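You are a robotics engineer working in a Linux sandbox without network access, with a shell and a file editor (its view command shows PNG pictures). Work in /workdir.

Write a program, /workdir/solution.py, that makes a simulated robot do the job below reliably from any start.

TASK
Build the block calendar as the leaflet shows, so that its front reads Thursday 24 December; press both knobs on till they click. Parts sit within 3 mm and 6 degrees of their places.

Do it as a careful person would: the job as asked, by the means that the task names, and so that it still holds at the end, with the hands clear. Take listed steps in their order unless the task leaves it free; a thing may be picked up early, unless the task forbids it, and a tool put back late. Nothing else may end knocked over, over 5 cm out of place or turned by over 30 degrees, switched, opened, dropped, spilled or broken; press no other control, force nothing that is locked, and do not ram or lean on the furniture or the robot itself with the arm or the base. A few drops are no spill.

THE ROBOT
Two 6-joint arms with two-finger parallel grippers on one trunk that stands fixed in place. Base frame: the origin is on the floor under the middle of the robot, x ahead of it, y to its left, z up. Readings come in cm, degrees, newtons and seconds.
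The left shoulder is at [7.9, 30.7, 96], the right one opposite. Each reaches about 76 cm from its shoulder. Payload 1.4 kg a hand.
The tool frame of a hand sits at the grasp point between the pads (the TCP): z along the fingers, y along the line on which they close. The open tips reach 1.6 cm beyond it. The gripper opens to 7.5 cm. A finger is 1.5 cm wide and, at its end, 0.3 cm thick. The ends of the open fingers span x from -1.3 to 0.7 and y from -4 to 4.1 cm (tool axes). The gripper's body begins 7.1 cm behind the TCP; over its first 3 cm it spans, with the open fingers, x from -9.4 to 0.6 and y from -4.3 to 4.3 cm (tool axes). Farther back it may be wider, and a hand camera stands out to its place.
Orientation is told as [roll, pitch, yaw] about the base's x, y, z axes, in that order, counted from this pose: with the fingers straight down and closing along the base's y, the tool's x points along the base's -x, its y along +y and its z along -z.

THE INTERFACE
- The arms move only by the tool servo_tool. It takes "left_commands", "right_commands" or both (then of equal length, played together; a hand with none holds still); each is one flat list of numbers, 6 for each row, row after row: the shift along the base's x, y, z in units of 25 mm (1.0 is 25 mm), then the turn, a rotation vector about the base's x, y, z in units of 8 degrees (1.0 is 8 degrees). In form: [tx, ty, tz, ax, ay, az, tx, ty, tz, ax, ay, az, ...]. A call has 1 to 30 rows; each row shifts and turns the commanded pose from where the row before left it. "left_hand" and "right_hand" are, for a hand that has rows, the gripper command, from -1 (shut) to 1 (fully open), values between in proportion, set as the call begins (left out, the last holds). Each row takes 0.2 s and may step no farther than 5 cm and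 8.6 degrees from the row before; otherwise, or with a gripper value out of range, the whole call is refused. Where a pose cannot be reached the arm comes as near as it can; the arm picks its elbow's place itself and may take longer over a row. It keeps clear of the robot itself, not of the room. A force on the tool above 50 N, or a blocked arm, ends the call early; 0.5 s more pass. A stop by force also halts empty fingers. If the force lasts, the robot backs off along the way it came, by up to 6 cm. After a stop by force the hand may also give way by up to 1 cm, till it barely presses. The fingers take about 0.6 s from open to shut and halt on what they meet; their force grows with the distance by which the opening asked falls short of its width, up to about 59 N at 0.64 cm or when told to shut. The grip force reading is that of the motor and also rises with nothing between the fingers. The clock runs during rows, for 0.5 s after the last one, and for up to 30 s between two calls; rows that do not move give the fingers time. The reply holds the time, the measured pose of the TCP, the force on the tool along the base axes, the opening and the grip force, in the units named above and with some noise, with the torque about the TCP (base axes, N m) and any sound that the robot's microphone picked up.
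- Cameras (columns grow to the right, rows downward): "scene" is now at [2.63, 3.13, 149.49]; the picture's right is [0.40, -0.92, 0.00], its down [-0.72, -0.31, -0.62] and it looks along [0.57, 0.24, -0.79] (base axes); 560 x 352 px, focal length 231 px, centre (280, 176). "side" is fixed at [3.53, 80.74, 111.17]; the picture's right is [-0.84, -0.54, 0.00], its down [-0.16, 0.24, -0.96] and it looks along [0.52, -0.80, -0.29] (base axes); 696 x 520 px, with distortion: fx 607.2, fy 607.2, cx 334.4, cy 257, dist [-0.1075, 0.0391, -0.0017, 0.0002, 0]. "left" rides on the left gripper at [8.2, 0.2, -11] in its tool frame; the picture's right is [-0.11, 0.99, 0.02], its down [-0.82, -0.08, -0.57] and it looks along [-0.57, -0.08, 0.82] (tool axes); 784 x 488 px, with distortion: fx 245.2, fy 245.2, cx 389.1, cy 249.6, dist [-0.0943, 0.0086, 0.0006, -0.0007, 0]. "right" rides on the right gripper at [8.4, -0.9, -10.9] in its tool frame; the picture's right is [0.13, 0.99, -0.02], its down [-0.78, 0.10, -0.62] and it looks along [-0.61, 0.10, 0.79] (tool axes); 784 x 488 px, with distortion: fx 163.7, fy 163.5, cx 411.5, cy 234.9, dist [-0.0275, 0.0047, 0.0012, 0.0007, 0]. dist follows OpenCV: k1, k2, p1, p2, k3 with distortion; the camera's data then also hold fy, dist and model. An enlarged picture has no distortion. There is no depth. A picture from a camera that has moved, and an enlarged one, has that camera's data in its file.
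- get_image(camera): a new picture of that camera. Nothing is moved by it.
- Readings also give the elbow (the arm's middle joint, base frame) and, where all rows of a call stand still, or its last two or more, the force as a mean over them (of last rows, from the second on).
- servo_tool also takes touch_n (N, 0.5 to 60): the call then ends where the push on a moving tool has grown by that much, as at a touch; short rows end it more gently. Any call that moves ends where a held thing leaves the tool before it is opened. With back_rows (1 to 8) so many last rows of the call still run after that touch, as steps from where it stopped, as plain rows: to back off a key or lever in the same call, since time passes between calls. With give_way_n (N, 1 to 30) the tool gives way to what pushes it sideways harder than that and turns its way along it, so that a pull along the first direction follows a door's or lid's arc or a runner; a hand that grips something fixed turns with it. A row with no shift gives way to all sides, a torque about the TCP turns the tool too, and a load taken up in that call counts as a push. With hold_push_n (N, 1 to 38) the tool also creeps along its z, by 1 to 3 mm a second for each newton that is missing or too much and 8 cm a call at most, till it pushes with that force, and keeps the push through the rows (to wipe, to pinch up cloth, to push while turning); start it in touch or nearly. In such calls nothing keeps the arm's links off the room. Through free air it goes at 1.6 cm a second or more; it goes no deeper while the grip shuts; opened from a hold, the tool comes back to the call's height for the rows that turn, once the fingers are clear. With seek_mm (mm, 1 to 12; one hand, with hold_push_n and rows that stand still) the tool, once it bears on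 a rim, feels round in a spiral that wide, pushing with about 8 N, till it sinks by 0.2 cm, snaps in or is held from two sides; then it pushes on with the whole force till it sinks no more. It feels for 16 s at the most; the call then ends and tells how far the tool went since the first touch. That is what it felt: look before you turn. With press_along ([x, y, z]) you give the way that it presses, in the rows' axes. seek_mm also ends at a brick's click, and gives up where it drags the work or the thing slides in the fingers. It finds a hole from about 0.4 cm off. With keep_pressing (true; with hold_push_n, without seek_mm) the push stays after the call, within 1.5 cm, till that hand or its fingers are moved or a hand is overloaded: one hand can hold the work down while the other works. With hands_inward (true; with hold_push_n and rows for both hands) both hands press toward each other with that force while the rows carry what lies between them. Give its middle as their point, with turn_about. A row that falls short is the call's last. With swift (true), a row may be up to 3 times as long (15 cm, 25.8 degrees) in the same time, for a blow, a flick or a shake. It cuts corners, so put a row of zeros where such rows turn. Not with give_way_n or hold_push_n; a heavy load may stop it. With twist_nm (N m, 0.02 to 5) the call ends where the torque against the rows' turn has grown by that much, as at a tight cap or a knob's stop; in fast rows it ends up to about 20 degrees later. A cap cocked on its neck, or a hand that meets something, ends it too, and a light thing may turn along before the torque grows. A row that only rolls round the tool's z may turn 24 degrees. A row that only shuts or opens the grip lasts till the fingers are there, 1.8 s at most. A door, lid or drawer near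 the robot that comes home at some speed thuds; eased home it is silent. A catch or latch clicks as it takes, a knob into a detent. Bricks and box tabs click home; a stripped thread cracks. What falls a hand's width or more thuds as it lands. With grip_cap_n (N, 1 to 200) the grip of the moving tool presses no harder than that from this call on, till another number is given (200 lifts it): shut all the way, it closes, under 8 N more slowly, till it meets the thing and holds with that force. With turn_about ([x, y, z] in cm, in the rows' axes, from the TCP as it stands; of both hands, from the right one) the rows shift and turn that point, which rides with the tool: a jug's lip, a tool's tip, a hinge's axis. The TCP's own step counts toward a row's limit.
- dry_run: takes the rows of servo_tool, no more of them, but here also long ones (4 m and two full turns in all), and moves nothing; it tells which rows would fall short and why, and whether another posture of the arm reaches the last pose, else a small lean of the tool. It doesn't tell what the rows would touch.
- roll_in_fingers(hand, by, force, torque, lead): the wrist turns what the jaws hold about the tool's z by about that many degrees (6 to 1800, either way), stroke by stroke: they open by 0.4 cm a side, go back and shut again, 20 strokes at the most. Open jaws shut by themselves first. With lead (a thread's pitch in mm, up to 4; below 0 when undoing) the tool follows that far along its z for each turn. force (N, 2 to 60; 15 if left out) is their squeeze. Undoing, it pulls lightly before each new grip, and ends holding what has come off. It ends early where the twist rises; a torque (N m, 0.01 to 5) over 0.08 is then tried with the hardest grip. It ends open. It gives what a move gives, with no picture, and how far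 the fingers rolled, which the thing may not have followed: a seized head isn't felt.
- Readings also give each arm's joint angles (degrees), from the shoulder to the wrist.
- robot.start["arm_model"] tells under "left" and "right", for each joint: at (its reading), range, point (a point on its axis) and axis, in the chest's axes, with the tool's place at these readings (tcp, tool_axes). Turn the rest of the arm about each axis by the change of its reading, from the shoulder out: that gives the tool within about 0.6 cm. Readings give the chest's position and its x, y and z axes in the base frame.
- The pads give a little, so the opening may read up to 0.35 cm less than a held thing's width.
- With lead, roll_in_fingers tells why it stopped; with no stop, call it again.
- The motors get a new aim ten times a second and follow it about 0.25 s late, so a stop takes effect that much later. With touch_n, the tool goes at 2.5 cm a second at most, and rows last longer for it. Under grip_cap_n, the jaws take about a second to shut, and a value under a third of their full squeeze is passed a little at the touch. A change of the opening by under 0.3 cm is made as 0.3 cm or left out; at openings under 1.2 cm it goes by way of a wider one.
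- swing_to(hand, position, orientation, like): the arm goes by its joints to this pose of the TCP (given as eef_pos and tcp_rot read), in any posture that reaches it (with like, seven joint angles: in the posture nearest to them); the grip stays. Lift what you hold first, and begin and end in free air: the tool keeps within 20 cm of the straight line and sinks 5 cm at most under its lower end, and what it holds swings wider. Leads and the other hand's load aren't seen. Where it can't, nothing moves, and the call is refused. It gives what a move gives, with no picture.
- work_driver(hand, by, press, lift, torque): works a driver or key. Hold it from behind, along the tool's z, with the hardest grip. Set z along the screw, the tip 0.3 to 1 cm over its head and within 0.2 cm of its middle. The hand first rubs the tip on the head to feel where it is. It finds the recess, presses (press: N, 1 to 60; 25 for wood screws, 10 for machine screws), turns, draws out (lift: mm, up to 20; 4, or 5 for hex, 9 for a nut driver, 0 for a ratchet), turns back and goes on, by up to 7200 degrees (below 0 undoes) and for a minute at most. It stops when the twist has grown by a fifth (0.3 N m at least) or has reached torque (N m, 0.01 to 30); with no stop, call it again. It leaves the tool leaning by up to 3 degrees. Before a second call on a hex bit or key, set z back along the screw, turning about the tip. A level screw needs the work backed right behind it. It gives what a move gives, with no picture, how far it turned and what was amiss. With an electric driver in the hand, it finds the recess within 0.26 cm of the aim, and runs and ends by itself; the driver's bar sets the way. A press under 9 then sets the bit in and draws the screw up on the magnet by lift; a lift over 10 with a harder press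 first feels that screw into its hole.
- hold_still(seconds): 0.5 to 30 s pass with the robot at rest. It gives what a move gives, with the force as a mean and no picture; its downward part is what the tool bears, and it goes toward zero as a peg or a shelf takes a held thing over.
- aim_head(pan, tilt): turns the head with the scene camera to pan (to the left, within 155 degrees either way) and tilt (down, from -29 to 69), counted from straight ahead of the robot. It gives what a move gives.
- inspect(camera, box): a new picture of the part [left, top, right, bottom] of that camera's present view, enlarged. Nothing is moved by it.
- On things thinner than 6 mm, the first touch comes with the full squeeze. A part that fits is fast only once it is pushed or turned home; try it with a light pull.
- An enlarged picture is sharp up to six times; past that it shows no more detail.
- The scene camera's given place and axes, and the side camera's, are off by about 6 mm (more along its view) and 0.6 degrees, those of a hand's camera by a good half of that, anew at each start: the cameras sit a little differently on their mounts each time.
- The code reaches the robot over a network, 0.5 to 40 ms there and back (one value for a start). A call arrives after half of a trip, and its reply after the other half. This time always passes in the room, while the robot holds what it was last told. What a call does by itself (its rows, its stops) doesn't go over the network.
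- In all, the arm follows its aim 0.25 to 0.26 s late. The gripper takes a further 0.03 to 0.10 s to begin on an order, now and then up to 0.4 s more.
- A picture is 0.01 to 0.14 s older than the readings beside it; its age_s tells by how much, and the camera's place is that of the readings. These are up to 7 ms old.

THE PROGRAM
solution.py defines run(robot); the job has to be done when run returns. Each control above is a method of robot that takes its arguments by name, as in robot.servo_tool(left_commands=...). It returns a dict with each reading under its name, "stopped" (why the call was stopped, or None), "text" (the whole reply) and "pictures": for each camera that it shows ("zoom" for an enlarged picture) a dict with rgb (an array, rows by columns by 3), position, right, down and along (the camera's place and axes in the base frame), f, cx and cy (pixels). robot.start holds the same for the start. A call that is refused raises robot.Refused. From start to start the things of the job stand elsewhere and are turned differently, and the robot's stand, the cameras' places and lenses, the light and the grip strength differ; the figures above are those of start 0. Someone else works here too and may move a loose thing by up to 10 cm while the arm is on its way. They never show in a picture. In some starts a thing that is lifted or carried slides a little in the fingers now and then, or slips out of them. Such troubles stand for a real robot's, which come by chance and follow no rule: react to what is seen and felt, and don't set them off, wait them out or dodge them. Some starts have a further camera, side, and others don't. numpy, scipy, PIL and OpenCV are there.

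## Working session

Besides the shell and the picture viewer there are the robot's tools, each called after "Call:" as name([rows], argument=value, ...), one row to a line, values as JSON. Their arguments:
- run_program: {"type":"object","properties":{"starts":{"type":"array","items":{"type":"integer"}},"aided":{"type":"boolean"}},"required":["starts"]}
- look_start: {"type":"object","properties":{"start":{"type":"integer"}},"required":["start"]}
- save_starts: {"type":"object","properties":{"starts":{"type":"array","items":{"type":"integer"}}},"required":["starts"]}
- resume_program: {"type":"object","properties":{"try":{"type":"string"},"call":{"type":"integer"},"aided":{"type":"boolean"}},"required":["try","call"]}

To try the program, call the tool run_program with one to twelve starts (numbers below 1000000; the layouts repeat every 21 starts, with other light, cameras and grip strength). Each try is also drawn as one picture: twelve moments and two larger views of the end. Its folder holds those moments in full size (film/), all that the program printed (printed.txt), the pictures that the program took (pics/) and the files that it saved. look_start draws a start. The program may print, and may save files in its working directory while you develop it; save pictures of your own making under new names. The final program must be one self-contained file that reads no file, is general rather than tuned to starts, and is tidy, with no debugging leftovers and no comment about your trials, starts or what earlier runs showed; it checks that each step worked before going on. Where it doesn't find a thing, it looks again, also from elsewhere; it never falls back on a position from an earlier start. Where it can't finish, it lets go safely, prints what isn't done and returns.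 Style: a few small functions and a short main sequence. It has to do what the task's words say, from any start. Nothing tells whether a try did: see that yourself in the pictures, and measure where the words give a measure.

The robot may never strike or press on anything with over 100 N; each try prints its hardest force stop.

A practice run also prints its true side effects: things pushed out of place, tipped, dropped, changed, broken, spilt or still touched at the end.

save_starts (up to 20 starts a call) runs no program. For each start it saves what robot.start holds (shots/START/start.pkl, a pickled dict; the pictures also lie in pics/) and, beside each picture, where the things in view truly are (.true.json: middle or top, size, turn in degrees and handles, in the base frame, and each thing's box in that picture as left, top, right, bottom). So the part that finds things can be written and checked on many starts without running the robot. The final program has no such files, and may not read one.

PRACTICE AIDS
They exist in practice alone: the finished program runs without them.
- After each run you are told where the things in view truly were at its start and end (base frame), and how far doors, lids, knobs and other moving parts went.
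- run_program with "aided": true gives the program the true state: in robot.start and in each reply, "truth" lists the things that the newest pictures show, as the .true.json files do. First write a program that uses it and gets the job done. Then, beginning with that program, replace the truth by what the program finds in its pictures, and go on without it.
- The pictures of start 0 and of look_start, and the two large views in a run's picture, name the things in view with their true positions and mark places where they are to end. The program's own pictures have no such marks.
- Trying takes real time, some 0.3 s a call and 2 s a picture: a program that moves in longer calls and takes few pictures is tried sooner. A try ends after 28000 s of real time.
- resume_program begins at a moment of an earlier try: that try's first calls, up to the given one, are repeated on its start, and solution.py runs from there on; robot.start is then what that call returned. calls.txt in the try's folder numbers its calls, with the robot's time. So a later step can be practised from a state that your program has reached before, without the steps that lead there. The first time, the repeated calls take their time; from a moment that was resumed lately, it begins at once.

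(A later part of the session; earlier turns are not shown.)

```bash
cd /workdir && cat src/h_bench.py src/i_survey.py
```

```text
# ---------------------------------------------------------------- the bench: looking at things

CORNER, CELL, GRID = np.array([0.0, -84.0]), 0.4, (230, 420)     # the map of the table
TALLEST = 30        # no thing on the table is taken to be higher
MATCH = 0.55        # the share of its lines that must show for a part to count as seen again
SURE_MATCH = 0.73   # and for it to count as found
LEGIBLE = 0.5       # how well a print must agree to count as read


class Bench:
    """The robot, the table and the parts."""

    def __init__(self, robot):
        self.robot, self.belief = robot, Belief()
        self.sizes = self.belief.add([1.5, 0.05], [robot.start["chest position"][2] - 22, 0.98])
        self.arms = [Arm(robot, self.belief, name) for name in ("left", "right")]
        robot.aim_head(pan=0, tilt=58)
        robot.hold_still(seconds=0.5)
        self.head = Head(self.belief, robot.get_image(camera="scene")["pictures"]["scene"])
        self.parts = [Part(self.belief, kind) for kind in kit() for _ in kind.homes or [None]]
        self.plinth, self.things = self.parts[0], [*self.parts, Part(self.belief, holder())]
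        self.clutter, self.bare, self.once_bare = np.zeros(GRID), np.zeros(GRID, bool), False
        self.memories, self.setbacks = [], 0
        for arm in self.arms:
            self.look_at_fingers(arm)
        self.remember()

    @property
    def table(self):
        return self.belief.x[self.sizes][0]

    @property
    def scale(self):
        return self.belief.x[self.sizes][1]

    def whim(self, shape):
        """Costs by chance, so that a plan that keeps failing is not chosen for ever."""
        return max(self.setbacks - 1, 0) * np.random.default_rng(self.setbacks).exponential(2, shape)

    def known(self):
        return [part for part in self.things if part.T is not None
                and (part.carrier is not self.plinth or self.plinth.T is not None)]

    def built(self):
        return [part for part in self.known() if self.plinth in (part, part.carrier)]

    def sized(self, T):
        """The map from a shape's nominal cm to the room, for a part at this pose."""
        return T @ np.diag([self.scale] * 3 + [1])

    def corners(self, part, T=None):
        return apply(self.sized(part.pose if T is None else T), part.shape.corners)

    def distance(self, part, points):
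        return part.shape.distance(apply(inv(self.sized(part.pose)), points))

    def grounded(self, part, T):
        """The pose raised or lowered till the part touches the table."""
        return pose((self.table - self.corners(part, T)[..., 2].min(-1))[..., None] * Z) @ T

    def rest(self, part, T):
        """Notes that the part lies on the table the way that this pose is turned."""
        up = unit(T[2, :3] * (np.abs(T[2, :3]) > 0.2))
        height = -(part.shape.corners @ up).min()
        now, rates = self.belief.linear(lambda x: pose(-(x[..., self.sizes] @ (1, height))[..., None] * Z) @ part.place(x))
        tilt = rad(4 if part.kind.symmetry > 2 else 0.1)
        information = np.diag([0, 0, 0.01 ** -2, tilt ** -2, tilt ** -2, 0])
        miss = np.append(-now[:3, 3], np.cross(now[:3, :3] @ up, Z))
        self.belief.learn(rates, information, information @ miss)

    def suppose(self, eye, part, T, propped):
        """Takes the part to lie about where the eye would see this pose: flat on the table, unless it is propped."""
        seen = inv(eye.camera(self.belief.x)) @ T
        part.put(None, lambda x: eye.camera(x) @ seen, scatter(0.3 + part.shape.size.max() / 30, (10, 10, 8)))
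        part.home, part.propped = None, propped
        ray = (T[:3, 3] - eye.camera(self.belief.x)[:3, 3]) * (0.03 if propped else 1)
        self.belief.spread[part.slot, part.slot][:3, :3] += np.outer(ray, ray)
        if not propped:
            self.rest(part, T)

    def remember(self):
        """Keeps what is now known of the table, the arms and the cameras."""
        rig = slice(self.plinth.slot.start)
        self.memories.append((self.belief.x[rig].copy(), self.belief.spread[rig, rig].copy()))

    def doubt(self):
        """Goes back to what was last kept, since a wrong sighting may have spoilt what has been learnt since."""
        belief, count = self.belief, self.plinth.slot.start
        seen = {part: inv(self.head.camera(belief.x)) @ part.pose for part in self.known() if part.carrier is None}
        belief.x[:count], spread = self.memories.pop() if len(self.memories) > 1 else self.memories[0]
        belief.spread = block_diag(spread, belief.spread[count:, count:])
        for part, T in seen.items():
            self.suppose(self.head, part, self.head.camera(belief.x) @ T, part.propped)

    def overlaps(self, eye, part, fit):
        """Whether the fitted part's middle lies in another part, or its twin in the same line of sight."""
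        middle = (self.sized(eye.camera(self.belief.x)) @ fit.T)[:3, 3]
        sight = unit(middle - eye.camera(self.belief.x)[:3, 3])
        return any(self.distance(other, middle[None])[0] < (-0.6 if part.propped else 0.2)
                   or other.kind is part.kind and norm(np.cross(other.pose[:3, 3] - middle, sight)) < 0.8
                   for other in self.known() if other is not part)

    def snap(self, eye, points, finest=50):
        """An enlarged picture of these points, with at most so many pixels to the cm."""
        lens, points = eye.lens, apply(inv(eye.camera(self.belief.x)), points)
        size = np.array(lens["rgb"].shape[1::-1])
        matrix = np.array([[lens["f"], 0, lens["cx"]], [0, lens.get("fy", lens["f"]), lens["cy"]], [0, 0, 1]])
        rays = np.clip(points / np.maximum(points[:, 2:], 1), -1.5, 1.5)
        pixels = cv2.projectPoints(rays, np.zeros(3), np.zeros(3), matrix, np.array(lens.get("dist", [0] * 5), float))[0]
        low, high = pixels[:, 0].min(0), pixels[:, 0].max(0)
        zoom = min(*(size / (high - low + 1)), finest * np.median(points[:, 2]) / lens["f"])
        half = size / np.clip(zoom, 1.2, 6) / 2
        middle = np.clip((low + high) / 2, half, size - half)
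        reply = self.robot.inspect(camera=eye.name, box=np.append(middle - half, middle + half).tolist())
        return View(reply["pictures"]["zoom"])

    def screen(self, eye, part):
        """A test of which points, given in the camera's axes and nominal cm, other things hide."""
        camera = self.sized(eye.camera(self.belief.x))
        covers = [(self.sized(other.pose), other.shape.solids, 0.0) for other in self.known() if other is not part]
        covers += [(arm.pose, hand_solids(arm.opening), 0.08) for arm in self.arms]
        covers = [(inv(T) @ camera, solids, margin) for T, solids, margin in covers]
        return lambda points: np.any([solid.hides(apply(T, points), T[:3, 3], margin)
                                      for T, solids, margin in covers for solid in solids], axis=0)

    def sighting(self, eye, part):
        """The part's pose in the camera's axes and nominal cm, with its rates."""
        def place(x):
            T = inv(eye.camera(x)) @ part.place(x)
            T[..., :3, 3] /= x[..., self.sizes][..., 1:] + x[..., part.bulk]
            return T
        return self.belief.linear(place)

    def fit(self, eye, view, part):
        """The part's best pose in the view near where it is thought to be, or None if it is out of sight."""
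        prior, rates = self.sighting(eye, part)
        upset = rates[:, part.slot] * part.upset()
        spread = rates @ self.belief.spread @ rates.T + upset @ upset.T + np.diag(scatter(0.05, 0.3) ** 2)
        fit = fit_shape(view, part.shape, prior, spread, self.screen(eye, part))
        return fit if fit and fit.share > 0.15 else None

    def measure(self, eye, view, part):
        """Learns where the part is and which faces it shows. Tells whether it was there; None if it is out of sight."""
        fit, (prior, rates) = self.fit(eye, view, part), self.sighting(eye, part)
        if fit is None:
            return None
        across = np.cross(unit(prior[:3, 3]), np.vstack([gap(prior, fit.T), rates.T])[:, :3])
        leeway = norm(across[0]) + np.sqrt(np.trace(across[1:].T @ self.belief.spread @ across[1:]))
        if fit.match < np.interp(leeway, (0.4, 1, 4), (MATCH, SURE_MATCH, SURE_MATCH + 0.1)):
            return False
        evidence = weigh_fit(fit, prior, view, part.shape)
        if self.belief.weigh(rates, *evidence)[2] > 20:
            self.belief.loosen(part.slot, part.upset())
        if self.belief.weigh(rates, *evidence)[2] > 60:
            return False
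        self.belief.learn(rates, *evidence)
        if part.shape.lettering and part.carrier not in self.arms:
            scores = read_print(view, part.shape.lettering, fit.T, self.screen(eye, part))
            if scores.max() > max(scores[0] + 0.2, LEGIBLE):
                part.T = part.T @ part.shape.lettering.turns[scores.argmax()]
        return True

    def look(self, eye, parts, border=1.5):
        """Measures the parts in one picture. Gives those that it found, or none if most of the calendar is amiss."""
        if eye in self.arms:
            self.belief.loosen(eye.play, 0.3 * PLAY)
        points = np.concatenate([self.corners(part) for part in parts])
        view = self.snap(eye, np.concatenate([points + border * way for way in (X, Y, Z, -X, -Y, -Z)]))
        for part in parts:
            if part.carrier is not self.plinth:
                self.belief.loosen(part.slot, 0.04 * part.upset())
        before = self.belief.x.copy(), self.belief.spread.copy()
        seen = {part: self.measure(eye, view, part) for part in sorted(parts, key=lambda part: -part.shape.size.max())}
        calendar = [seen.get(part) for part in self.built()]
        if calendar.count(False) > calendar.count(True):
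            self.belief.x, self.belief.spread = before
            return []
        return [part for part in seen if seen[part]]

    def look_at_fingers(self, arm):
        """Learns how the hand's camera sits from where it sees the fingertips."""
        solids = hand_solids(arm.opening)
        tips = Shape(rounded=solids[:2])
        view = self.snap(arm, apply(arm.pose, 1.4 * tips.corners))
        prior, rates = self.belief.linear(lambda x: inv(arm.camera(x)) @ arm.place(x))
        fit = fit_shape(view, tips, prior, np.diag(scatter(0.5, 0.35) ** 2), lambda p: apply(inv(prior), p)[:, 2] < -0.6)
        if fit is not None and fit.match > MATCH:
            self.belief.learn(rates, *weigh_fit(fit, prior, view, tips))

    def heights(self, without=()):
        """The map of how high things stand on the table."""
        heights = self.clutter.copy()
        for part in self.known():
            if part not in without and part.carrier not in self.arms:
                for solid in part.shape.solids:
                    corners = apply(self.sized(part.pose), solid.corners)
                    heights = np.maximum(heights, footprint(corners) * (corners[:, 2].max() - self.table))
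        chest = footprint(box((0, 15.8), 92, 0.1).corners)
        return np.maximum(heights, chest * (self.arms[0].chain.points[1, 2] - 6.5 - self.table))


def place_of(cells):
    return CORNER + (cells + 0.5) * CELL


def cells_of(points):
    cells = np.clip(((points[..., :2] - CORNER) / CELL).astype(np.int32), 0, np.subtract(GRID, 1))
    return cells[..., 0], cells[..., 1]


def footprint(points):
    cells = cv2.convexHull(np.int32(((points[:, :2] - CORNER) / CELL - 0.5)[:, ::-1] * 16))
    return cv2.fillConvexPoly(np.zeros(GRID, np.uint8), cells, 1, shift=4)


def weigh_fit(fit, prior, view, shape):
    """A fit's information and pull on the prior pose, less for what blur and a rough model can feign."""
    blur = 0.4 * norm(fit.T[:3, 3]) / view.f + (0.02 if shape.size.max() < 3 else 0.004 + 0.1 * shape.bevel)
    depth = np.append(fit.T[:3, 3], (0, 0, 0)) * 2 * blur / shape.size.max()
    floor = np.diag(np.repeat([blur, 3 * blur / shape.size.max()], 3) ** 2) + np.outer(depth, depth)
    soften = inv(np.eye(6) + fit.information @ floor)
    return soften @ fit.information, soften @ (fit.information @ gap(prior, fit.T) + fit.pull)


class Space:
    """How far places above the table are from the things on it."""

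    def __init__(self, bench, without=()):
        self.table, heights = bench.table, bench.heights(without)
        flat = np.array([cv2.distanceTransform(np.uint8(heights <= level * CELL), cv2.DIST_L2, 5) for level in range(100)])
        flat = np.minimum(flat, 30) ** 2
        squares = flat.copy()
        for up in range(1, 30):
            np.minimum(squares[up:], flat[:-up] + up ** 2, out=squares[up:])
        self.field = (np.sqrt(squares) - 0.5) * CELL

    def distance(self, points):
        cells = ((points - np.append(CORNER, self.table)) / CELL).astype(np.int32)
        x, y, z = (np.clip(cells[..., k], 0, count - 1) for k, count in enumerate((*GRID, len(self.field))))
        return self.field[z, x, y]

    def clearance(self, arm, q, opening):
        middles, radii = arm.balls(q, opening)
        return (self.distance(middles) - radii).min(-1)


# ---------------------------------------------------------------- mapping the table and finding the parts

OPPONENTS = np.float32([(1, 0, 0), (-1, -1, 1), (0, 1, 0)])     # from red, green, blue to redder, bluer, brighter


def likeness(colours, kind):
    return np.exp(-norm((colours - kind.colour) / (0.2 + abs(kind.colour[0]) / 3, 0.45, 0.8)) ** 2)


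def area(x, y):
    """The cells of the map within these ranges."""
    return footprint(box(x, y, 1).corners) > 0


def mosaic(bench, eye, tiles):
    """The logarithms of the colours and the strength of the edges on the table's plane, two pixels to a cell."""
    image = np.zeros((2 * GRID[0], 2 * GRID[1], 4), np.float32)
    for tile in tiles:
        points = np.insert(tile.corners[::2, :2], 2, bench.table, 1)
        view = bench.snap(eye, points, 8)
        logs = np.log(view.smooth + 8)
        edges = np.hypot(*np.gradient(logs - cv2.GaussianBlur(logs, (0, 0), 1.5), axis=(0, 1))).mean(-1)
        pixels = view.pixels(apply(inv(eye.camera(bench.belief.x)), points))
        warp = cv2.getPerspectiveTransform(np.float32(pixels), np.float32(2 * (points[:, 1::-1] - CORNER[::-1]) / CELL - 0.5))
        cv2.warpPerspective(np.dstack([logs, cv2.GaussianBlur(edges, (0, 0), 0.8)]), warp, image.shape[1::-1],
                            image, borderMode=cv2.BORDER_TRANSPARENT)
    return image


class TopView:
    """The table as a camera shows it, on the cells of the map. Most of the seed's cells have to be bare table."""

    def __init__(self, bench, eye, tiles, seed):
        self.bench, self.eye = bench, eye.camera(bench.belief.x)[:3, 3]
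        image = mosaic(bench, eye, tiles)
        seed = seed.repeat(2, 0).repeat(2, 1) & image.any(-1)
        if not seed.any():
            raise Trouble("the table is out of sight")
        usual = np.median(image[seed], 0)
        colours = (image - usual)[..., :3] @ OPPONENTS
        like = (norm(cv2.medianBlur(colours, 5)[..., :2]) < 0.065) & (colours[..., 2] > -0.9)
        even = like & (image[..., 3] < 0.002 + 2.2 * usual[3])
        labels = ndimage.label(ndimage.binary_opening(even, np.ones((11, 11))))[0]
        table = labels == 1 + np.bincount(labels[seed], minlength=2)[1:].argmax()
        if eye is bench.head:
            bench.once_bare |= table
            table = bench.once_bare & (labels > 0)
        table = ndimage.binary_dilation(table, None, 20, ndimage.binary_opening(even, np.ones((3, 3))))
        self.colours, self.bare = colours[::2, ::2], ndimage.binary_dilation(table, np.ones((3, 3)), 2, like)[::2, ::2]
        if not self.bare.any():
            raise Trouble("the table does not show")
        self.top = ndimage.binary_erosion(footprint(place_of(np.argwhere(self.bare))), iterations=2)

    def covered(self):
        """The cells that show a known part."""
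        hidden = np.zeros(GRID, np.uint8)
        for part in self.bench.known():
            for solid in part.shape.solids:
                rays = apply(self.bench.sized(part.pose), solid.corners) - self.eye
                hidden |= footprint(self.eye + rays * (self.bench.table - self.eye[2]) / rays[:, 2:])
        return hidden

    def strange(self, margin):
        """The cells that show neither the bare table nor a known part."""
        return self.top & ~self.bare & ~ndimage.binary_dilation(self.covered(), iterations=margin)

    def candidates(self, kind):
        """Places amid bare table where a patch of the kind's colour shows."""
        strange, size = self.strange(2), kind.shape.size.max()
        around = cv2.blur(np.float32(self.top & ~strange), (int((size + 8) / CELL),) * 2)
        return patches(self.bench, self.eye, kind, strange * likeness(self.colours, kind), around - 0.9 / size)

    def perches(self, part):
        """Places on or beside the known parts where a patch of the part's colour shows."""
        like = likeness(self.colours, part.kind) * (ndimage.binary_dilation(self.covered(), iterations=12) & ~self.bare)
        return [perch(self.bench, part, point) for point in patches(self.bench, self.eye, part.kind, like, 1)]

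    def large(self, margin):
        """Where other things of some size show, and where they may stand out over the table's edge."""
        standing = ndimage.binary_opening(self.strange(margin), np.ones((3, 3)))
        things = ndimage.label(standing)[0]
        areas = np.bincount(things.ravel(), standing.ravel())[things] * CELL ** 2
        large = ndimage.binary_dilation(areas > 20 + 40 * self.bench.setbacks, None, margin)
        return large | ndimage.binary_dilation(large, iterations=20) & ~self.top

    def columns(self):
        """How high small things can be: as high as a column can rise with no bare table showing behind it."""
        standing, heights = ndimage.binary_opening(self.strange(3), np.ones((3, 3))), np.zeros(GRID)
        foot = tuple(((self.eye[:2] - CORNER) / CELL)[::-1])
        for height in range(1, TALLEST):
            heights[standing] = height
            warp = cv2.getRotationMatrix2D(foot, 0, 1 - height / (self.eye[2] - self.bench.table))
            standing &= cv2.warpAffine(np.uint8(self.bare), warp, GRID[::-1]) == 0
        return heights


def overview(bench):
    tiles = [box((x - 17, x + 17), (y - 17, y + 17), 1) for x in (66, 35) for y in (-54, 54, -18, 18)]
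    return TopView(bench, bench.head, tiles, area((30, 66), 60))


def map_clutter(bench, top):
    """How high other things may be; large ones count as tall. The parked hands see what the shoulders hide."""
    large = top.large(3)
    heights = np.where(large, TALLEST, top.columns())
    for arm, side in zip(bench.arms, (1, -1)):
        flank = side * 36, side * 84
        heights[area((0, 22), (side * 48, side * 84))] = TALLEST
        clear, seed = area((0, 31), flank) & (heights == TALLEST), top.bare & area((0, 50), (side * 44, side * 84))
        if seed.sum() * CELL ** 2 > 60:
            with contextlib.suppress(Trouble):
                clear &= ~TopView(bench, arm, [box((-20, 50), (side * 25, side * 84), 1)], seed).large(8)
        heights[clear] = 0
    return heights


def patches(bench, eye, kind, like, trust):
    """Where parts of this kind would lie to give these patches on the map, the likeliest first."""
    merit = cv2.GaussianBlur(like, (0, 0), kind.shape.size.max() / 4 / CELL)
    merit *= (merit == ndimage.maximum_filter(merit, 7)) * trust
    cells = np.argwhere(merit > 0.01)
    points = np.insert(place_of(cells[np.argsort(-merit[tuple(cells.T)])[:6]]), 2, bench.table, 1)
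    return points + (eye - points) * kind.shape.size[2] / 2 / (eye[2] - bench.table)


def perch(bench, part, point):
    """Where the part would lie on the others, for the scene camera to see it in line with this point."""
    ray = point + np.outer(np.arange(0, 12, 0.4), unit(bench.head.camera(bench.belief.x)[:3, 3] - point))
    near = [bench.distance(other, ray) < np.median(part.shape.size) / 2 + 0.3 for other in bench.known() if other is not part]
    return ray[np.flatnonzero(np.any(near, 0)).max(initial=0)]


def lying_poses(bench, part, point):
    """The poses, unlike in their looks, in which the part can lie on the table at this point."""
    rests = np.array([*part.kind.rests, *(pose(turn=rad(turn)) for turn in part.kind.tumbles)])
    poses = bench.grounded(part, pose(point) @ (spins(24) @ rests[:, None]).reshape(-1, 4, 4))
    features = np.concatenate([part.shape.corners, part.shape.marks[:, 0] * Z])
    unlike = {frozenset(map(tuple, (apply(T, features) + 0.001).round(1))): T for T in poses[::-1]}
    return list(unlike.values())


def propped_poses(bench, part, point):
    """The poses in which the part may have come to lie on other things, with its middle at this point."""
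    tilts = pose(point, rad(25) * np.array([0 * X, *circle(6)]))
    return [tilt @ pose(-T[:3, 3]) @ T for T in lying_poses(bench, part, point) for tilt in tilts]


def likeliest(bench, eye, view, shape, poses, shifts, count):
    """Of all the poses with all the shifts, those at which the shape's lines lie nearest to the view's edges."""
    camera, ranking = inv(eye.camera(bench.belief.x)), []
    for T in poses:
        seen = camera @ T
        seen[:3, 3] /= bench.scale
        outline = Outline(view, shape, seen, lambda points: np.zeros(len(points), bool))
        if outline.share > 0.5:
            points = apply(seen, outline.points[outline.few]) + (shifts @ camera[:3, :3].T / bench.scale)[:, None]
            costs = outline.misfit(view.pixels(points), (0.2 + shape.size.max() / 30) * view.f / seen[2, 3])
            ranking.append((costs.min(), pose(shifts[costs.argmin()]) @ T))
    return [T for _, T in sorted(ranking, key=lambda entry: entry[0])[:count]]


def against_table(view, colours):
    """Colours compared with that of the table, which fills most of the view."""
    return np.log((colours + 8) / (np.percentile(view.smooth[::6, ::6], 65, (0, 1)) + 8)) @ OPPONENTS


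def colour_seen(view, shape, T, hidden):
    corners = shape.solids[0].corners
    inside = apply(T, np.random.default_rng(0).dirichlet(np.full(len(corners), 3 / len(corners)), 600) @ corners)
    inside = inside[np.argsort(hidden(inside), kind="stable")[:120]]
    return against_table(view, np.median(sample(view.smooth, view.pixels(inside)), 0))


def lattice(reach):
    return np.array(list(itertools.product(*[np.arange(-reach, reach + 0.1, 0.25)] * 2, [0])))


def convincing(bench, eye, view, part, fit):
    """Whether the lines, the colour and the print all speak for the part. Labels and leaflets can feign one."""
    lettering, hidden = part.shape.lettering, bench.screen(eye, part)
    amid_things = bench.clutter[cells_of(part.pose[:3, 3])] == TALLEST
    return (fit.share > 0.3 and fit.match > SURE_MATCH + 0.11 * amid_things and not bench.overlaps(eye, part, fit)
            and likeness(colour_seen(view, part.shape, fit.T, hidden), part.kind) > 0.08
            and (not lettering or read_print(view, lettering, fit.T, hidden).max() > LEGIBLE))


def recognise(bench, eye, part, points, propped=False):
    """Looks for the part near each of the points, lying in any way. Tells whether it was found."""
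    finds, count = [], 16 if propped else 5 if eye is bench.head else 10
    for point in points:
        view = bench.snap(eye, point + box(*[part.shape.size.max() + 6] * 2, 4).corners)
        poses = (propped_poses if propped else lying_poses)(bench, part, point)
        for T in likeliest(bench, eye, view, part.shape, poses, lattice(3), count):
            bench.suppose(eye, part, T, propped)
            fit = bench.fit(eye, view, part)
            if fit and convincing(bench, eye, view, part, fit):
                lines = part.shape.lines(inv(fit.T)[:3, 3])[2].sum() * fit.share
                finds.append((fit.match * lines ** 0.3, fit.match, T, view))
        if any(find[1] > 0.88 for find in finds):
            break
    if finds:
        _, _, T, view = max(finds, key=lambda find: find[0])
        bench.suppose(eye, part, T, propped)
    if not finds or not bench.measure(eye, view, part):
        part.T = None
    return part.T is not None


def look_closely(bench, arm, part, point):
    """Looks for the part round the point with the hand's camera: on the table first, then on the other parts."""
    propped, raised = part.propped, perch(bench, part, point)
    if not recognise(bench, arm, part, [point]) and (propped or raised[2] > point[2]):
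        recognise(bench, arm, part, [raised], propped=True)


def hidden_candidates(bench, arm, kind, bare):
    """Places that the scene camera does not see bare and where the hand's camera sees the kind's colour."""
    camera = arm.camera(bench.belief.x)
    view = bench.snap(arm, apply(camera, box(30, 20, (12, 13)).corners))
    points = apply(inv(camera), np.insert(place_of(np.moveaxis(np.indices(GRID), 0, -1)), 2, bench.table, -1))
    like = likeness(against_table(view, sample(view.smooth, view.pixels(points))), kind)
    return patches(bench, camera[:3, 3], kind, like * (view.shows(points) & ~bare & (norm(points) < 45)), 0.2)


def find_in_hand(bench, arm):
    """Measures how the held part sits, even if it has slid or turned between the pads. Tells whether it was seen."""
    part = arm.held
    if bench.look(arm, [part]):
        return True
    view = bench.snap(arm, part.pose[:3, 3] + box(*[part.shape.size.max() + 3] * 3).corners)
    poses = moved(part.pose, np.outer(rad(np.arange(-42, 43, 6)), np.append((0, 0, 0), arm.pose[:3, 1])))
    for T in likeliest(bench, arm, view, part.shape, poses, lattice(2) @ arm.pose[:3, [0, 2, 1]].T, 3):
        before, part.T = part.T, moved(inv(arm.pose) @ T, -bench.belief.x[part.slot])
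        bench.belief.loosen(part.slot, part.upset())
        if bench.measure(arm, view, part):
            return True
        part.T = before
    return False
```

```bash
cd /workdir && cat src/j_plan.py src/k_act.py
```

```text
# ---------------------------------------------------------------- planning grips and places

HOVER = 4.5         # how far above a grip or a place the hand stops to look
HANDLING = 4.0      # what one more pick and place costs in a plan

Move = collections.namedtuple("Move", "arm grip width release rest")


def grips_of(bench, kind):
    """Tool poses in the part's axes at which the hand can hold it, with their widths and risks."""
    found = []
    for (axis, point, width, risk), side in itertools.product(kind.grips, (-1, 1)):
        T = pose(np.multiply(point, bench.scale))
        ahead = X if axis[2] else -Z
        T[:3, :3] = np.stack([np.cross(side * axis, ahead), side * axis, ahead], 1)
        grips = T @ pose(turn=np.outer(rad(np.arange(0, 360, 7.5)), Y)) @ pose((-0.1, 0, -kind.depth))
        hand = apply(grips, hand_balls(width * bench.scale + 0.6)[0]) / bench.scale
        fits = apply(bench.sized(inv(grips)), kind.shape.corners)[..., 2].min(-1) > -5.3
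        fits &= kind.shape.distance(hand).min(-1) > 0.2
        found += [(grip, width * bench.scale, risk) for grip in grips[fits]]
    return [np.array(column) for column in zip(*found)]


def wide(width):
    """How far the fingers open to take a thing of this width."""
    return np.minimum(width + 1.6, 7.5)


def strain(bench, space, tools, widths):
    """For each arm, how awkward it is to come down to these tool poses; infinite where it cannot."""
    costs = np.full((len(bench.arms), *tools.shape[:-2]), np.inf)
    widths = np.broadcast_to(widths, tools.shape[:-2])
    middles, radii = hand_balls(0)
    radii = radii + 0.06 * norm(middles * (1, 0, 1) - (0, 0, 1.6))
    for width in np.unique(widths):
        chosen = (widths == width) & (tools[..., 2, 2] < -0.3)
        low = (tools[chosen][:, 2, :3] @ hand_balls(width + 0.4)[0].T - radii).min(-1) + tools[chosen][:, 2, 3]
        chosen[chosen] = low > bench.table + 0.03
        T = tools[chosen]
        for arm, cost in zip(bench.arms, costs):
            if len(T):
                q, room = arm.solve(T)
                room = np.minimum(room, arm.solve(above(T, HOVER))[1])
                clear = np.zeros(len(T))
                if (room > rad(6)).any():
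                    clear[room > rad(6)] = space.clearance(arm, q[room > rad(6)], wide(width))
                awkward = 2 * (1 + T[:, 2, 2]) + 3 * np.exp(-np.maximum(room, 0) / rad(10)) + 3 * np.exp(-clear / 0.6)
                cost[chosen] = np.where(clear > 0.2, awkward + 0.2 * np.abs(q[:, 5]) + np.abs(T[:, 2, 1]), np.inf)
    return costs


def grip_costs(bench, space, kind, poses, grips, widths):
    """The strain of each grip (arms, poses, grips), on the best of the part's like sides, and which that is."""
    grips = spins(kind.symmetry)[:, None] @ grips
    costs = np.concatenate([strain(bench, space, some[:, None, None] @ grips, widths)
                            for some in np.array_split(poses, 1 + len(poses) * grips.size // 2000000)], 1)
    return costs.min(2), costs.argmin(2)


def elbow_room(bench, space):
    """For each cell of the map, how far it is from things and from the end of the bare table."""
    return np.minimum(space.field[0], cv2.distanceTransform(np.uint8(bench.bare), cv2.DIST_L2, 5) * CELL)


def spare_room(bench, room, part, poses):
    """How much bare table the part has round it at these poses."""
    points = np.concatenate([part.shape.edges[::3, 0], part.shape.solids[0].corners])
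    return room[cells_of(apply(bench.sized(poses), points))].min(-1)


def free_spots(bench, room, radius, count, apart):
    """Places with this much bare table round them, the handiest first."""
    cells = np.argwhere(room > radius)
    points = place_of(cells)
    reach = np.array([norm(points - arm.chain.points[0, :2]) for arm in bench.arms])
    merit = np.minimum(room[tuple(cells.T)], radius + 5) - 0.4 * np.abs(reach.min(0) - 38) - 0.25 * reach.max(0)
    merit[points[:, 0] < 24] = -np.inf
    spots = []
    while len(spots) < count and np.isfinite(merit).any():
        spots.append(np.append(points[merit.argmax()], 0))
        merit[norm(points - spots[-1][:2]) < apart] = -np.inf
    return np.array(spots).reshape(-1, 3)


def home_pose(bench, home):
    return bench.plinth.pose @ pose(np.multiply(home, bench.scale))


def seat_pose(bench, kind, home):
    """The pose in which the part is let go at its place."""
    edge = pose(-kind.shape.size * (0, 0.5, 0.5) * bench.scale)
    return home_pose(bench, home) @ edge @ pose(turn=rad(kind.home_lean) * X) @ inv(edge)


def plan_part(bench, part, home):
    """The first move of the easiest way home, by way of the table if need be. Its release is None if it gets there."""
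    kind, space = part.kind, Space(bench, [part])
    grips, widths, risks = grips_of(bench, kind)
    taking, sides = grip_costs(bench, Space(bench, bench.built()) if part.carrier else space, kind, part.pose[None], grips, widths)
    seats = pose(np.outer((0, kind.entry), Z)) @ seat_pose(bench, kind, home)
    seating = grip_costs(bench, Space(bench, [part, *bench.built()]), kind, seats, grips, widths)[0].max(1)
    square = (np.abs(grips[:, 1, 1]) > 0.9) & (grips[:, 2, 2] < -0.9) & (risks == 0)
    seating += np.where(square, 20 * (1 + grips[:, 2, 2]), np.inf)
    onward, releases = seating, [None]
    spots = free_spots(bench, elbow_room(bench, space), norm(kind.shape.size[:2]) / 2 + 1.5, 10, 7)
    if (taking[:, 0] + seating).min() > HANDLING + 2 and len(spots):
        leans = pose(turn=rad([0 * X, *kind.leans, *np.negative(kind.leans)]))
        turned_at = (pose(spots)[:, None] @ spins(12)).reshape(-1, 1, 1, 4, 4)
        releases = bench.grounded(part, turned_at @ leans @ kind.rests[:, None]).reshape(-1, len(leans), 4, 4)
        costs = np.concatenate([strain(bench, space, some[:, :, None] @ grips, widths)
                                for some in np.split(releases, len(spots))], 1)
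        extra = HANDLING + risks + 7 * norm(gap(leans[0], leans))[:, None] ** 2
        for _ in range(3):
            by_table = costs + extra + (costs[:, :, 0] + onward[:, None]).min((0, 2))[:, None, None]
            onward = np.minimum(seating, by_table.min((1, 2)))
    total = taking[:, 0] + onward + bench.whim(onward.shape)
    if not np.isfinite(total.min()):
        return None
    a, g = np.unravel_index(total.argmin(), total.shape)
    side = spins(kind.symmetry)[sides[a, 0, g]]
    if seating[a, g] <= onward[a, g]:
        return Move(bench.arms[a], side @ grips[g], widths[g], None, None)
    spot, lean = np.unravel_index(by_table[a, :, :, g].argmin(), releases.shape[:2])
    return Move(bench.arms[a], side @ grips[g], widths[g], releases[spot, lean] @ inv(side), releases[spot, 0] @ inv(side))


def site_costs(bench, space, sites):
    """How hard it is to build on the plinth at these poses. It is best if both arms reach and it faces the robot."""
    seats = [seat_pose(bench, part.kind, home) @ pose(part.kind.depth * Z)
             for part in (bench.parts[1], bench.parts[5], bench.parts[7]) for home in part.kind.homes]
    tools = sites[:, None, None] @ (inv(bench.plinth.pose) @ seats)[:, None] @ spins(2) @ pose(turn=np.pi * Y)
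    costs = strain(bench, space, tools, 4.2).min(3).max(2)
    return 3 * costs.min(0) + 3 * np.minimum(costs.max(0), 3.5) + (1 - sites[:, 0, 1])


def plan_plinth(bench):
    """The move that brings the plinth to the best site. Its arm is None if the plinth stands well as it is."""
    part, space = bench.plinth, Space(bench, [bench.plinth])
    grips, widths, risks = grips_of(bench, part.kind)
    taking = grip_costs(bench, space, part.kind, part.pose[None], grips, widths)[0]
    taking += risks + bench.whim(taking.shape)
    room = elbow_room(bench, space)
    sites = bench.grounded(part, (pose(free_spots(bench, room, 5.5, 60, 3))[:, None] @ spins(24)).reshape(-1, 4, 4))
    spare = spare_room(bench, room, part, sites)
    sites, spare = sites[spare > 1.5], spare[spare > 1.5]
    building = site_costs(bench, Space(bench, bench.parts), np.concatenate([[part.pose], sites]))
    total = taking + grip_costs(bench, space, part.kind, sites, grips, widths)[0]
    total = 0.5 * total + (building[1:] + 6 * np.exp(-spare / 2))[:, None]
    if np.isfinite(building[0]) and building[0] < total.min(initial=np.inf) + 2:
        return Move(None, None, None, None, None)
    if not np.isfinite(total.min(initial=np.inf)):
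        return None
    a, site, g = np.unravel_index(total.argmin(), total.shape)
    return Move(bench.arms[a], grips[g], widths[g], sites[site], sites[site])


def tools_at(tips, back=0.0):
    """For each place of the fingertips, tool poses that lean every way and stand so far back from it."""
    leans = np.array([20 * Y, 35 * Y, 25 * X, 40 * X, 50 * X, 57 * X])
    leans = pose(turn=rad([0 * X, *leans, *-leans]))
    tools = spins(24)[:, None] @ leans @ pose((-0.3, 0, 1.6 + back), np.pi * Y)
    return pose(tips)[..., None, :, :] @ tools.reshape(-1, 4, 4)


def least(costs, lack):
    """The index of the least cost."""
    if not np.isfinite(costs).any():
        raise Trouble(lack)
    return np.unravel_index(costs.argmin(), costs.shape)


def plan_drag(bench, part):
    """The drag through its middle after which the part is easiest to take: the arm, its first pose and the shift."""
    space, middle = Space(bench, [part]), part.pose[:3, 3]
    contacts, along = Solid(bench.corners(part)).outline(middle + 1e3 * Z, 80)
    contacts[:, 2], ways = bench.table + 0.6, unit((middle - contacts) * (1, 1, 0))
    square = np.abs(dot(ways, along)) < 0.6
    tools = tools_at((contacts - 1.1 * ways)[square])
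    hooking = strain(bench, space, tools, 0.0)
    easiest = np.hstack(np.argsort(hooking + bench.whim(hooking.shape))[..., :6])
    tools = np.take_along_axis(tools, easiest[..., None, None], 1)
    shifts = pose(ways[square, None] * np.arange(0, 11, 2)[:, None])
    dragging = np.maximum.accumulate(strain(bench, space, shifts[:, :, None] @ tools[:, None], 0.0), 2)
    ends = shifts @ part.pose
    spare = spare_room(bench, elbow_room(bench, space), part, ends)
    taking = grip_costs(bench, space, part.kind, ends.reshape(-1, 4, 4), *grips_of(bench, part.kind)[:2])[0].min((0, 2))
    reach = np.min([norm(ends[..., :2, 3] - arm.chain.points[0, :2]) for arm in bench.arms], 0)
    outcome = np.minimum(taking, 6).reshape(reach.shape) + 5 * np.exp(-spare)
    outcome += 0.6 * np.maximum(reach - 40, 0) + 0.1 * norm(ends[..., :2, 3] - (40, 0))
    useless = (outcome >= outcome[0, 0]) | (reach > max(reach[0, 0], 52))
    useless |= np.minimum.accumulate(spare, 1) < min(spare[0, 0], 0.5)
    a, way, length, tool = least(0.4 * dragging + np.where(useless, np.inf, outcome)[..., None],
                                 f"neither hand gets at the {part.kind.name}")
    return bench.arms[a], tools[way, tool], shifts[way, length]


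def plan_setting_aside(bench, arm):
    """The handiest pose on the table for the part that the hand holds."""
    part, space = arm.held, Space(bench)
    spots = free_spots(bench, elbow_room(bench, space), part.shape.size.max() / 2 + 1.5, 20, 6)
    rests = bench.grounded(part, (pose(spots)[:, None, None] @ spins(12)[:, None] @ part.kind.rests).reshape(-1, 4, 4))
    costs = strain(bench, space, holding_at(arm, rests), arm.opening)[bench.arms.index(arm)]
    return rests[least(costs, f"there is no room for the {part.kind.name}")]


def holding_at(arm, T):
    """The tool pose that brings the held part to this pose."""
    return T @ inv(arm.held.pose) @ arm.pose


def route(bench, arm, goal):
    """Postures that take the arm and what it holds to the goal, clear of all things."""
    chain, chance, space = arm.chain, np.random.default_rng(0), Space(bench)
    ends = np.array([arm.q, goal])
    lifts = np.repeat([0, 3, 6, 10, 15, 22, 30], 20)
    vias = chain.inverse(pose(lifts[:, None, None] * Z) @ chain.forward(ends))[0]
    stray = np.tile(np.linspace(0, 1, 20), 7)[:, None, None] * chance.random((len(vias), 2, 1))
    vias += stray * ((PARKED - vias) * (0, 1, 1, 1, 1, 0) + chance.normal(size=vias.shape) * rad([15, 8, 8, 8, 8, 30]))
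    vias = np.clip(vias, chain.limits[:, 0] + rad([5, 5, 30, 5, 5, 5]), chain.limits[:, 1] - rad(5))
    stops = np.concatenate([np.broadcast_to(arm.q, (len(vias), 1, 6)), vias, np.broadcast_to(goal, (len(vias), 1, 6))], 1)
    q = np.concatenate([np.linspace(stops[:, k], stops[:, k + 1], count, axis=1) for k, count in enumerate((12, 36, 12))], 1)
    middles, radii = arm.balls(q, arm.opening)
    tools = chain.forward(q)
    if arm.held:
        load = apply(inv(arm.pose), bench.corners(arm.held))
        load = chance.dirichlet(np.full(len(load), 0.6 / len(load)), 60) @ load
        middles, radii = np.concatenate([middles, apply(tools, load)], -2), np.append(radii, np.full(len(load), 0.3))
    clear = (np.minimum(space.distance(middles), middles[..., 2] - bench.table) - radii).min(-1)
    tips = tools[..., :3, 3]
    wanted = np.minimum(2.5, np.minimum(*(clear[:, [k]] + 0.3 * norm(tips - tips[:, [k]]) for k in (0, -1))))
    lack = np.maximum(wanted - clear, 0).max(1)
    best = np.argmin(norm(np.diff(stops, axis=1)).sum(1) + 4 * lack)
    if lack[best] > 1.8:
        raise Trouble(f"the {arm.name} arm has no clear way")
    return stops[best, 1:]


# ---------------------------------------------------------------- handling

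EMPTY = 0.3         # shut fingers that are nearer together than this hold nothing


def travel(bench, arm, T):
    arm.sweep(route(bench, arm, arm.joints(T)))


def park(bench, arms):
    for arm in arms:
        if np.abs(arm.q - PARKED).max() > rad(5):
            arm.sweep(route(bench, arm, PARKED))


def take_bearings(bench, arm, target):
    """Learns where the hand is from the nearest large parts other than its target."""
    camera, marks = inv(arm.camera(bench.belief.x)), {}
    for part in bench.known():
        point = (camera @ part.pose)[:3, 3]
        if part.carrier is None and part is not target and part.shape.size.max() > 3 and norm(point) < 40:
            if unit(point)[2] > 0.7 and not bench.screen(arm, part)(point[None] / bench.scale)[0]:
                marks[part] = norm(point)
    if marks:
        bench.look(arm, sorted(marks, key=marks.get)[:3], 2.5)


def approach(bench, arm, T, target=None):
    """Brings the hand to this pose, with the other arm out of its way."""
    park(bench, [other for other in bench.arms if other is not arm])
    travel(bench, arm, T)
    take_bearings(bench, arm, target)


def confirm(bench, arm, part, thought):
    """Sees with the hand's camera that the part still lies as it was thought to."""
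    if not bench.look(arm, [part], 2.5):
        look_closely(bench, arm, part, thought[:3, 3])
    if part.T is None or norm(gap(thought, part.pose) / scatter(3.5, 25)) > 1:
        raise Trouble(f"the {part.kind.name} does not lie as it did")


def drag(bench, part):
    """Slides a part that cannot be taken to a handier place, with the shut fingertips hooked behind it."""
    arm, hook, shift = plan_drag(bench, part)
    planned, hook = part.pose, inv(part.pose) @ hook
    top = bench.corners(part)[:, 2].max() - bench.table
    arm.grip(0)
    approach(bench, arm, above(planned @ hook, max(HOVER, top + 2)), part)
    for height in (top + 1.5, top + 0.3):
        confirm(bench, arm, part, planned)
        arm.glide(above(part.pose @ hook, height), 0.3)
    hook, part.T = part.pose @ hook, None
    short = arm.lower(lambda height: above(hook, height + 0.8))
    arm.line(shift @ above(hook, max(short + 0.5, 0)), 0.4, TOUCH / 2)
    arm.glide(above(arm.pose, HOVER), 1)


def pick(bench, part, move):
    """Looks at the part from close by, takes it and lifts it."""
    arm = move.arm
    arm.grip(wide(move.width))
    planned = part.pose
    approach(bench, arm, above(planned @ move.grip, HOVER), part)
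    for height, within in ((2, 0.3), (0, 0.2)):
        confirm(bench, arm, part, planned)
        arm.glide(above(part.pose @ move.grip, height), within)
    if bench.look(arm, [part]) and norm(gap(planned, part.pose)[3:]) < rad(25):
        arm.glide(part.pose @ move.grip, 0.15)
    arm.grip(0)
    if abs(arm.opening + 0.15 - move.width) > 0.4:
        arm.grip(wide(move.width))
        raise Trouble(f"the fingers missed the {part.kind.name}")
    hold(arm, part, move.grip)
    lift, part.home = HOVER + (part.kind.entry if part.home else 0), None
    arm.glide(above(arm.pose, lift), 1, 0.6)
    check_hold(bench, arm)


def hold(arm, part, grip):
    """Notes that the fingers have shut on the part, which centres it and squares it between them."""
    T = inv(arm.pose) @ part.pose @ grip
    square = moved(T, np.append(-T[1, 3] * Y, np.cross(T[:3, 1], Y))) @ inv(grip)
    part.put(arm, lambda x: arm.place(x) @ square, scatter((0.12, 0.04, 0.12), (1.5, 3, 1.5)))
    arm.held = part


def check_hold(bench, arm):
    if arm.opening < EMPTY or not find_in_hand(bench, arm):
        raise Trouble(f"the {arm.held.kind.name} does not sit in the hand as it did")


def let_go(bench, arm, carrier, expected, by):
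    """Opens the fingers by so much and draws them away, level if one is under the part, which should then
    come to rest at the expected pose."""
    part, rolled = arm.held, abs(arm.pose[2, 1]) > 0.5
    drop, held = inv(part.pose) @ expected, inv(arm.pose) @ part.pose
    lean = norm(gap(part.pose, expected)[3:])
    arm.grip(arm.opening + (0.7 if rolled else by))
    part.put(carrier, lambda x: arm.place(x) @ held @ drop, scatter(0.2 + lean, 2 + 15 * lean))
    arm.held = None
    if carrier is None:
        bench.rest(part, expected)
    if rolled:
        arm.line(pose(-2.5 * unit(arm.pose[:3, 2] * (1, 1, 0)) - 0.25 * Z) @ arm.pose, 0.4)
    arm.glide(arm.pose @ pose(-2 * Z), 0.8, 0.4)
    arm.glide(above(arm.pose, HOVER - 1), 1)


def put_down(bench, arm, release, rest):
    """Sets the held part on the table and sees that it lies there."""
    part = arm.held
    approach(bench, arm, holding_at(arm, above(release, HOVER)))
    find_in_hand(bench, arm)
    release, rest = bench.grounded(part, release), bench.grounded(part, rest)
    arm.glide(holding_at(arm, above(release, 0.8)), 0.3)
    arm.lower(lambda height: holding_at(arm, above(release, height)))
    let_go(bench, arm, None, rest, 1.4)
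    if part.kind.symmetry > 2 or not bench.look(arm, [part], 2.5):
        recognise(bench, arm, part, [rest[:3, 3]])


def offset(bench, part, T):
    """How far the part's lower corners are from where they would be at this pose, sideways."""
    corners = part.shape.corners
    low = corners[:, 2] < corners[:, 2].min() + 0.1
    return norm((bench.corners(part) - bench.corners(part, T))[low, :2]).max()


def nearest_side(part, T, reference):
    """Of the poses that look the same as T, the one that is turned least from the reference."""
    sides = T @ spins(part.kind.symmetry if part.kind.symmetry < 3 else 720)
    return sides[norm(gap(reference, sides)[:, 3:]).argmin()]


def seat(bench, arm, home):
    """Brings the held part over its place, lines it up by sight and lowers it in."""
    part, kind = arm.held, arm.held.kind
    sides = spins(kind.symmetry)
    tools = holding_at(arm, pose(np.outer((0, kind.entry), Z))[:, None] @ seat_pose(bench, kind, home) @ sides)
    side = sides[strain(bench, Space(bench, bench.built()), tools, arm.opening)[bench.arms.index(arm)].max(0).argmin()]

    def goal(height):
        return above(seat_pose(bench, kind, home) @ pose(np.interp(height, (1.5, 3), (0, kind.aside)) * X) @ side, height)

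    entry = kind.entry * bench.scale
    top = max(bench.corners(other)[:, 2].max() for other in bench.built())
    clear = max(top - bench.corners(part, goal(0))[:, 2].min(), entry) + 2.5
    look_out(bench, arm, goal(clear))
    line_up(bench, arm, lambda: goal(clear), 0.5)
    line_up(bench, arm, lambda: goal(entry + 1.2), 0.3)
    snaps = arm.snaps
    for leeway in np.linspace(0.14, 0.29, 6):
        line_up(bench, arm, lambda: goal(entry + 0.3), 0.09)
        short = arm.lower(lambda height: holding_at(arm, goal(height)))
        if kind.clicks and short < 0.7:
            arm.press(lambda: arm.snaps > snaps)
        if arm.snaps > snaps if kind.clicks else -0.4 < short < leeway - offset(bench, part, goal(0)) / 2:
            break
        arm.glide(holding_at(arm, goal(entry + 0.5)), 0.3, 0.5)
    else:
        raise Trouble(f"the {kind.name} does not go home")
    part.home = home
    let_go(bench, arm, bench.plinth, home_pose(bench, home) @ side, 0.5 if kind.home_lean else 0.9)
    if part not in bench.look(arm, bench.built(), 1) and not kind.clicks:
        park(bench, [arm])
        if not bench.look(bench.head, [part]):
            part.T = None


def look_out(bench, arm, T):
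    """Brings the held part to this pose, or beside it if it is broad, and sees how it lies to the calendar."""
    part, steps = arm.held, np.array([0, -1, 1, -0.6, 0.6]) * arm.held.kind.lookout
    tools = holding_at(arm, T @ pose(np.outer(steps, Y)))
    travel(bench, arm, tools[(strain(bench, Space(bench), tools, arm.opening)[bench.arms.index(arm)] - abs(steps)).argmin()])
    check_hold(bench, arm)
    if not bench.look(arm, bench.built()):
        raise Trouble(f"the place of the {part.kind.name} is not in sight")


def line_up(bench, arm, goal, within):
    """Moves the held part till the hand's camera sees it at its goal above the calendar."""
    part = arm.held
    for _ in range(5):
        seen = bench.look(arm, [part, *bench.built()], 1)
        if part not in seen or len(seen) < 2 and not part.kind.lookout:
            raise Trouble(f"the {part.kind.name} and its place are not both in sight")
        if offset(bench, part, goal()) < 1.4 * within and abs(gap(part.pose, goal())[2]) < 0.15 + within:
            return
        arm.glide(holding_at(arm, goal()), within, 0.6)


def in_place(bench, part, degrees):
    """Whether the part sits at its place, turned by less than so many degrees."""
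    if part not in bench.built() or part.home is None:
        return False
    miss = gap(part.pose, nearest_side(part, home_pose(bench, part.home), part.pose))
    return part.kind.clicks or (norm(miss[:3] * (1, 1, 0.6)) < 0.27 and norm(miss[3:]) < rad(degrees))
```

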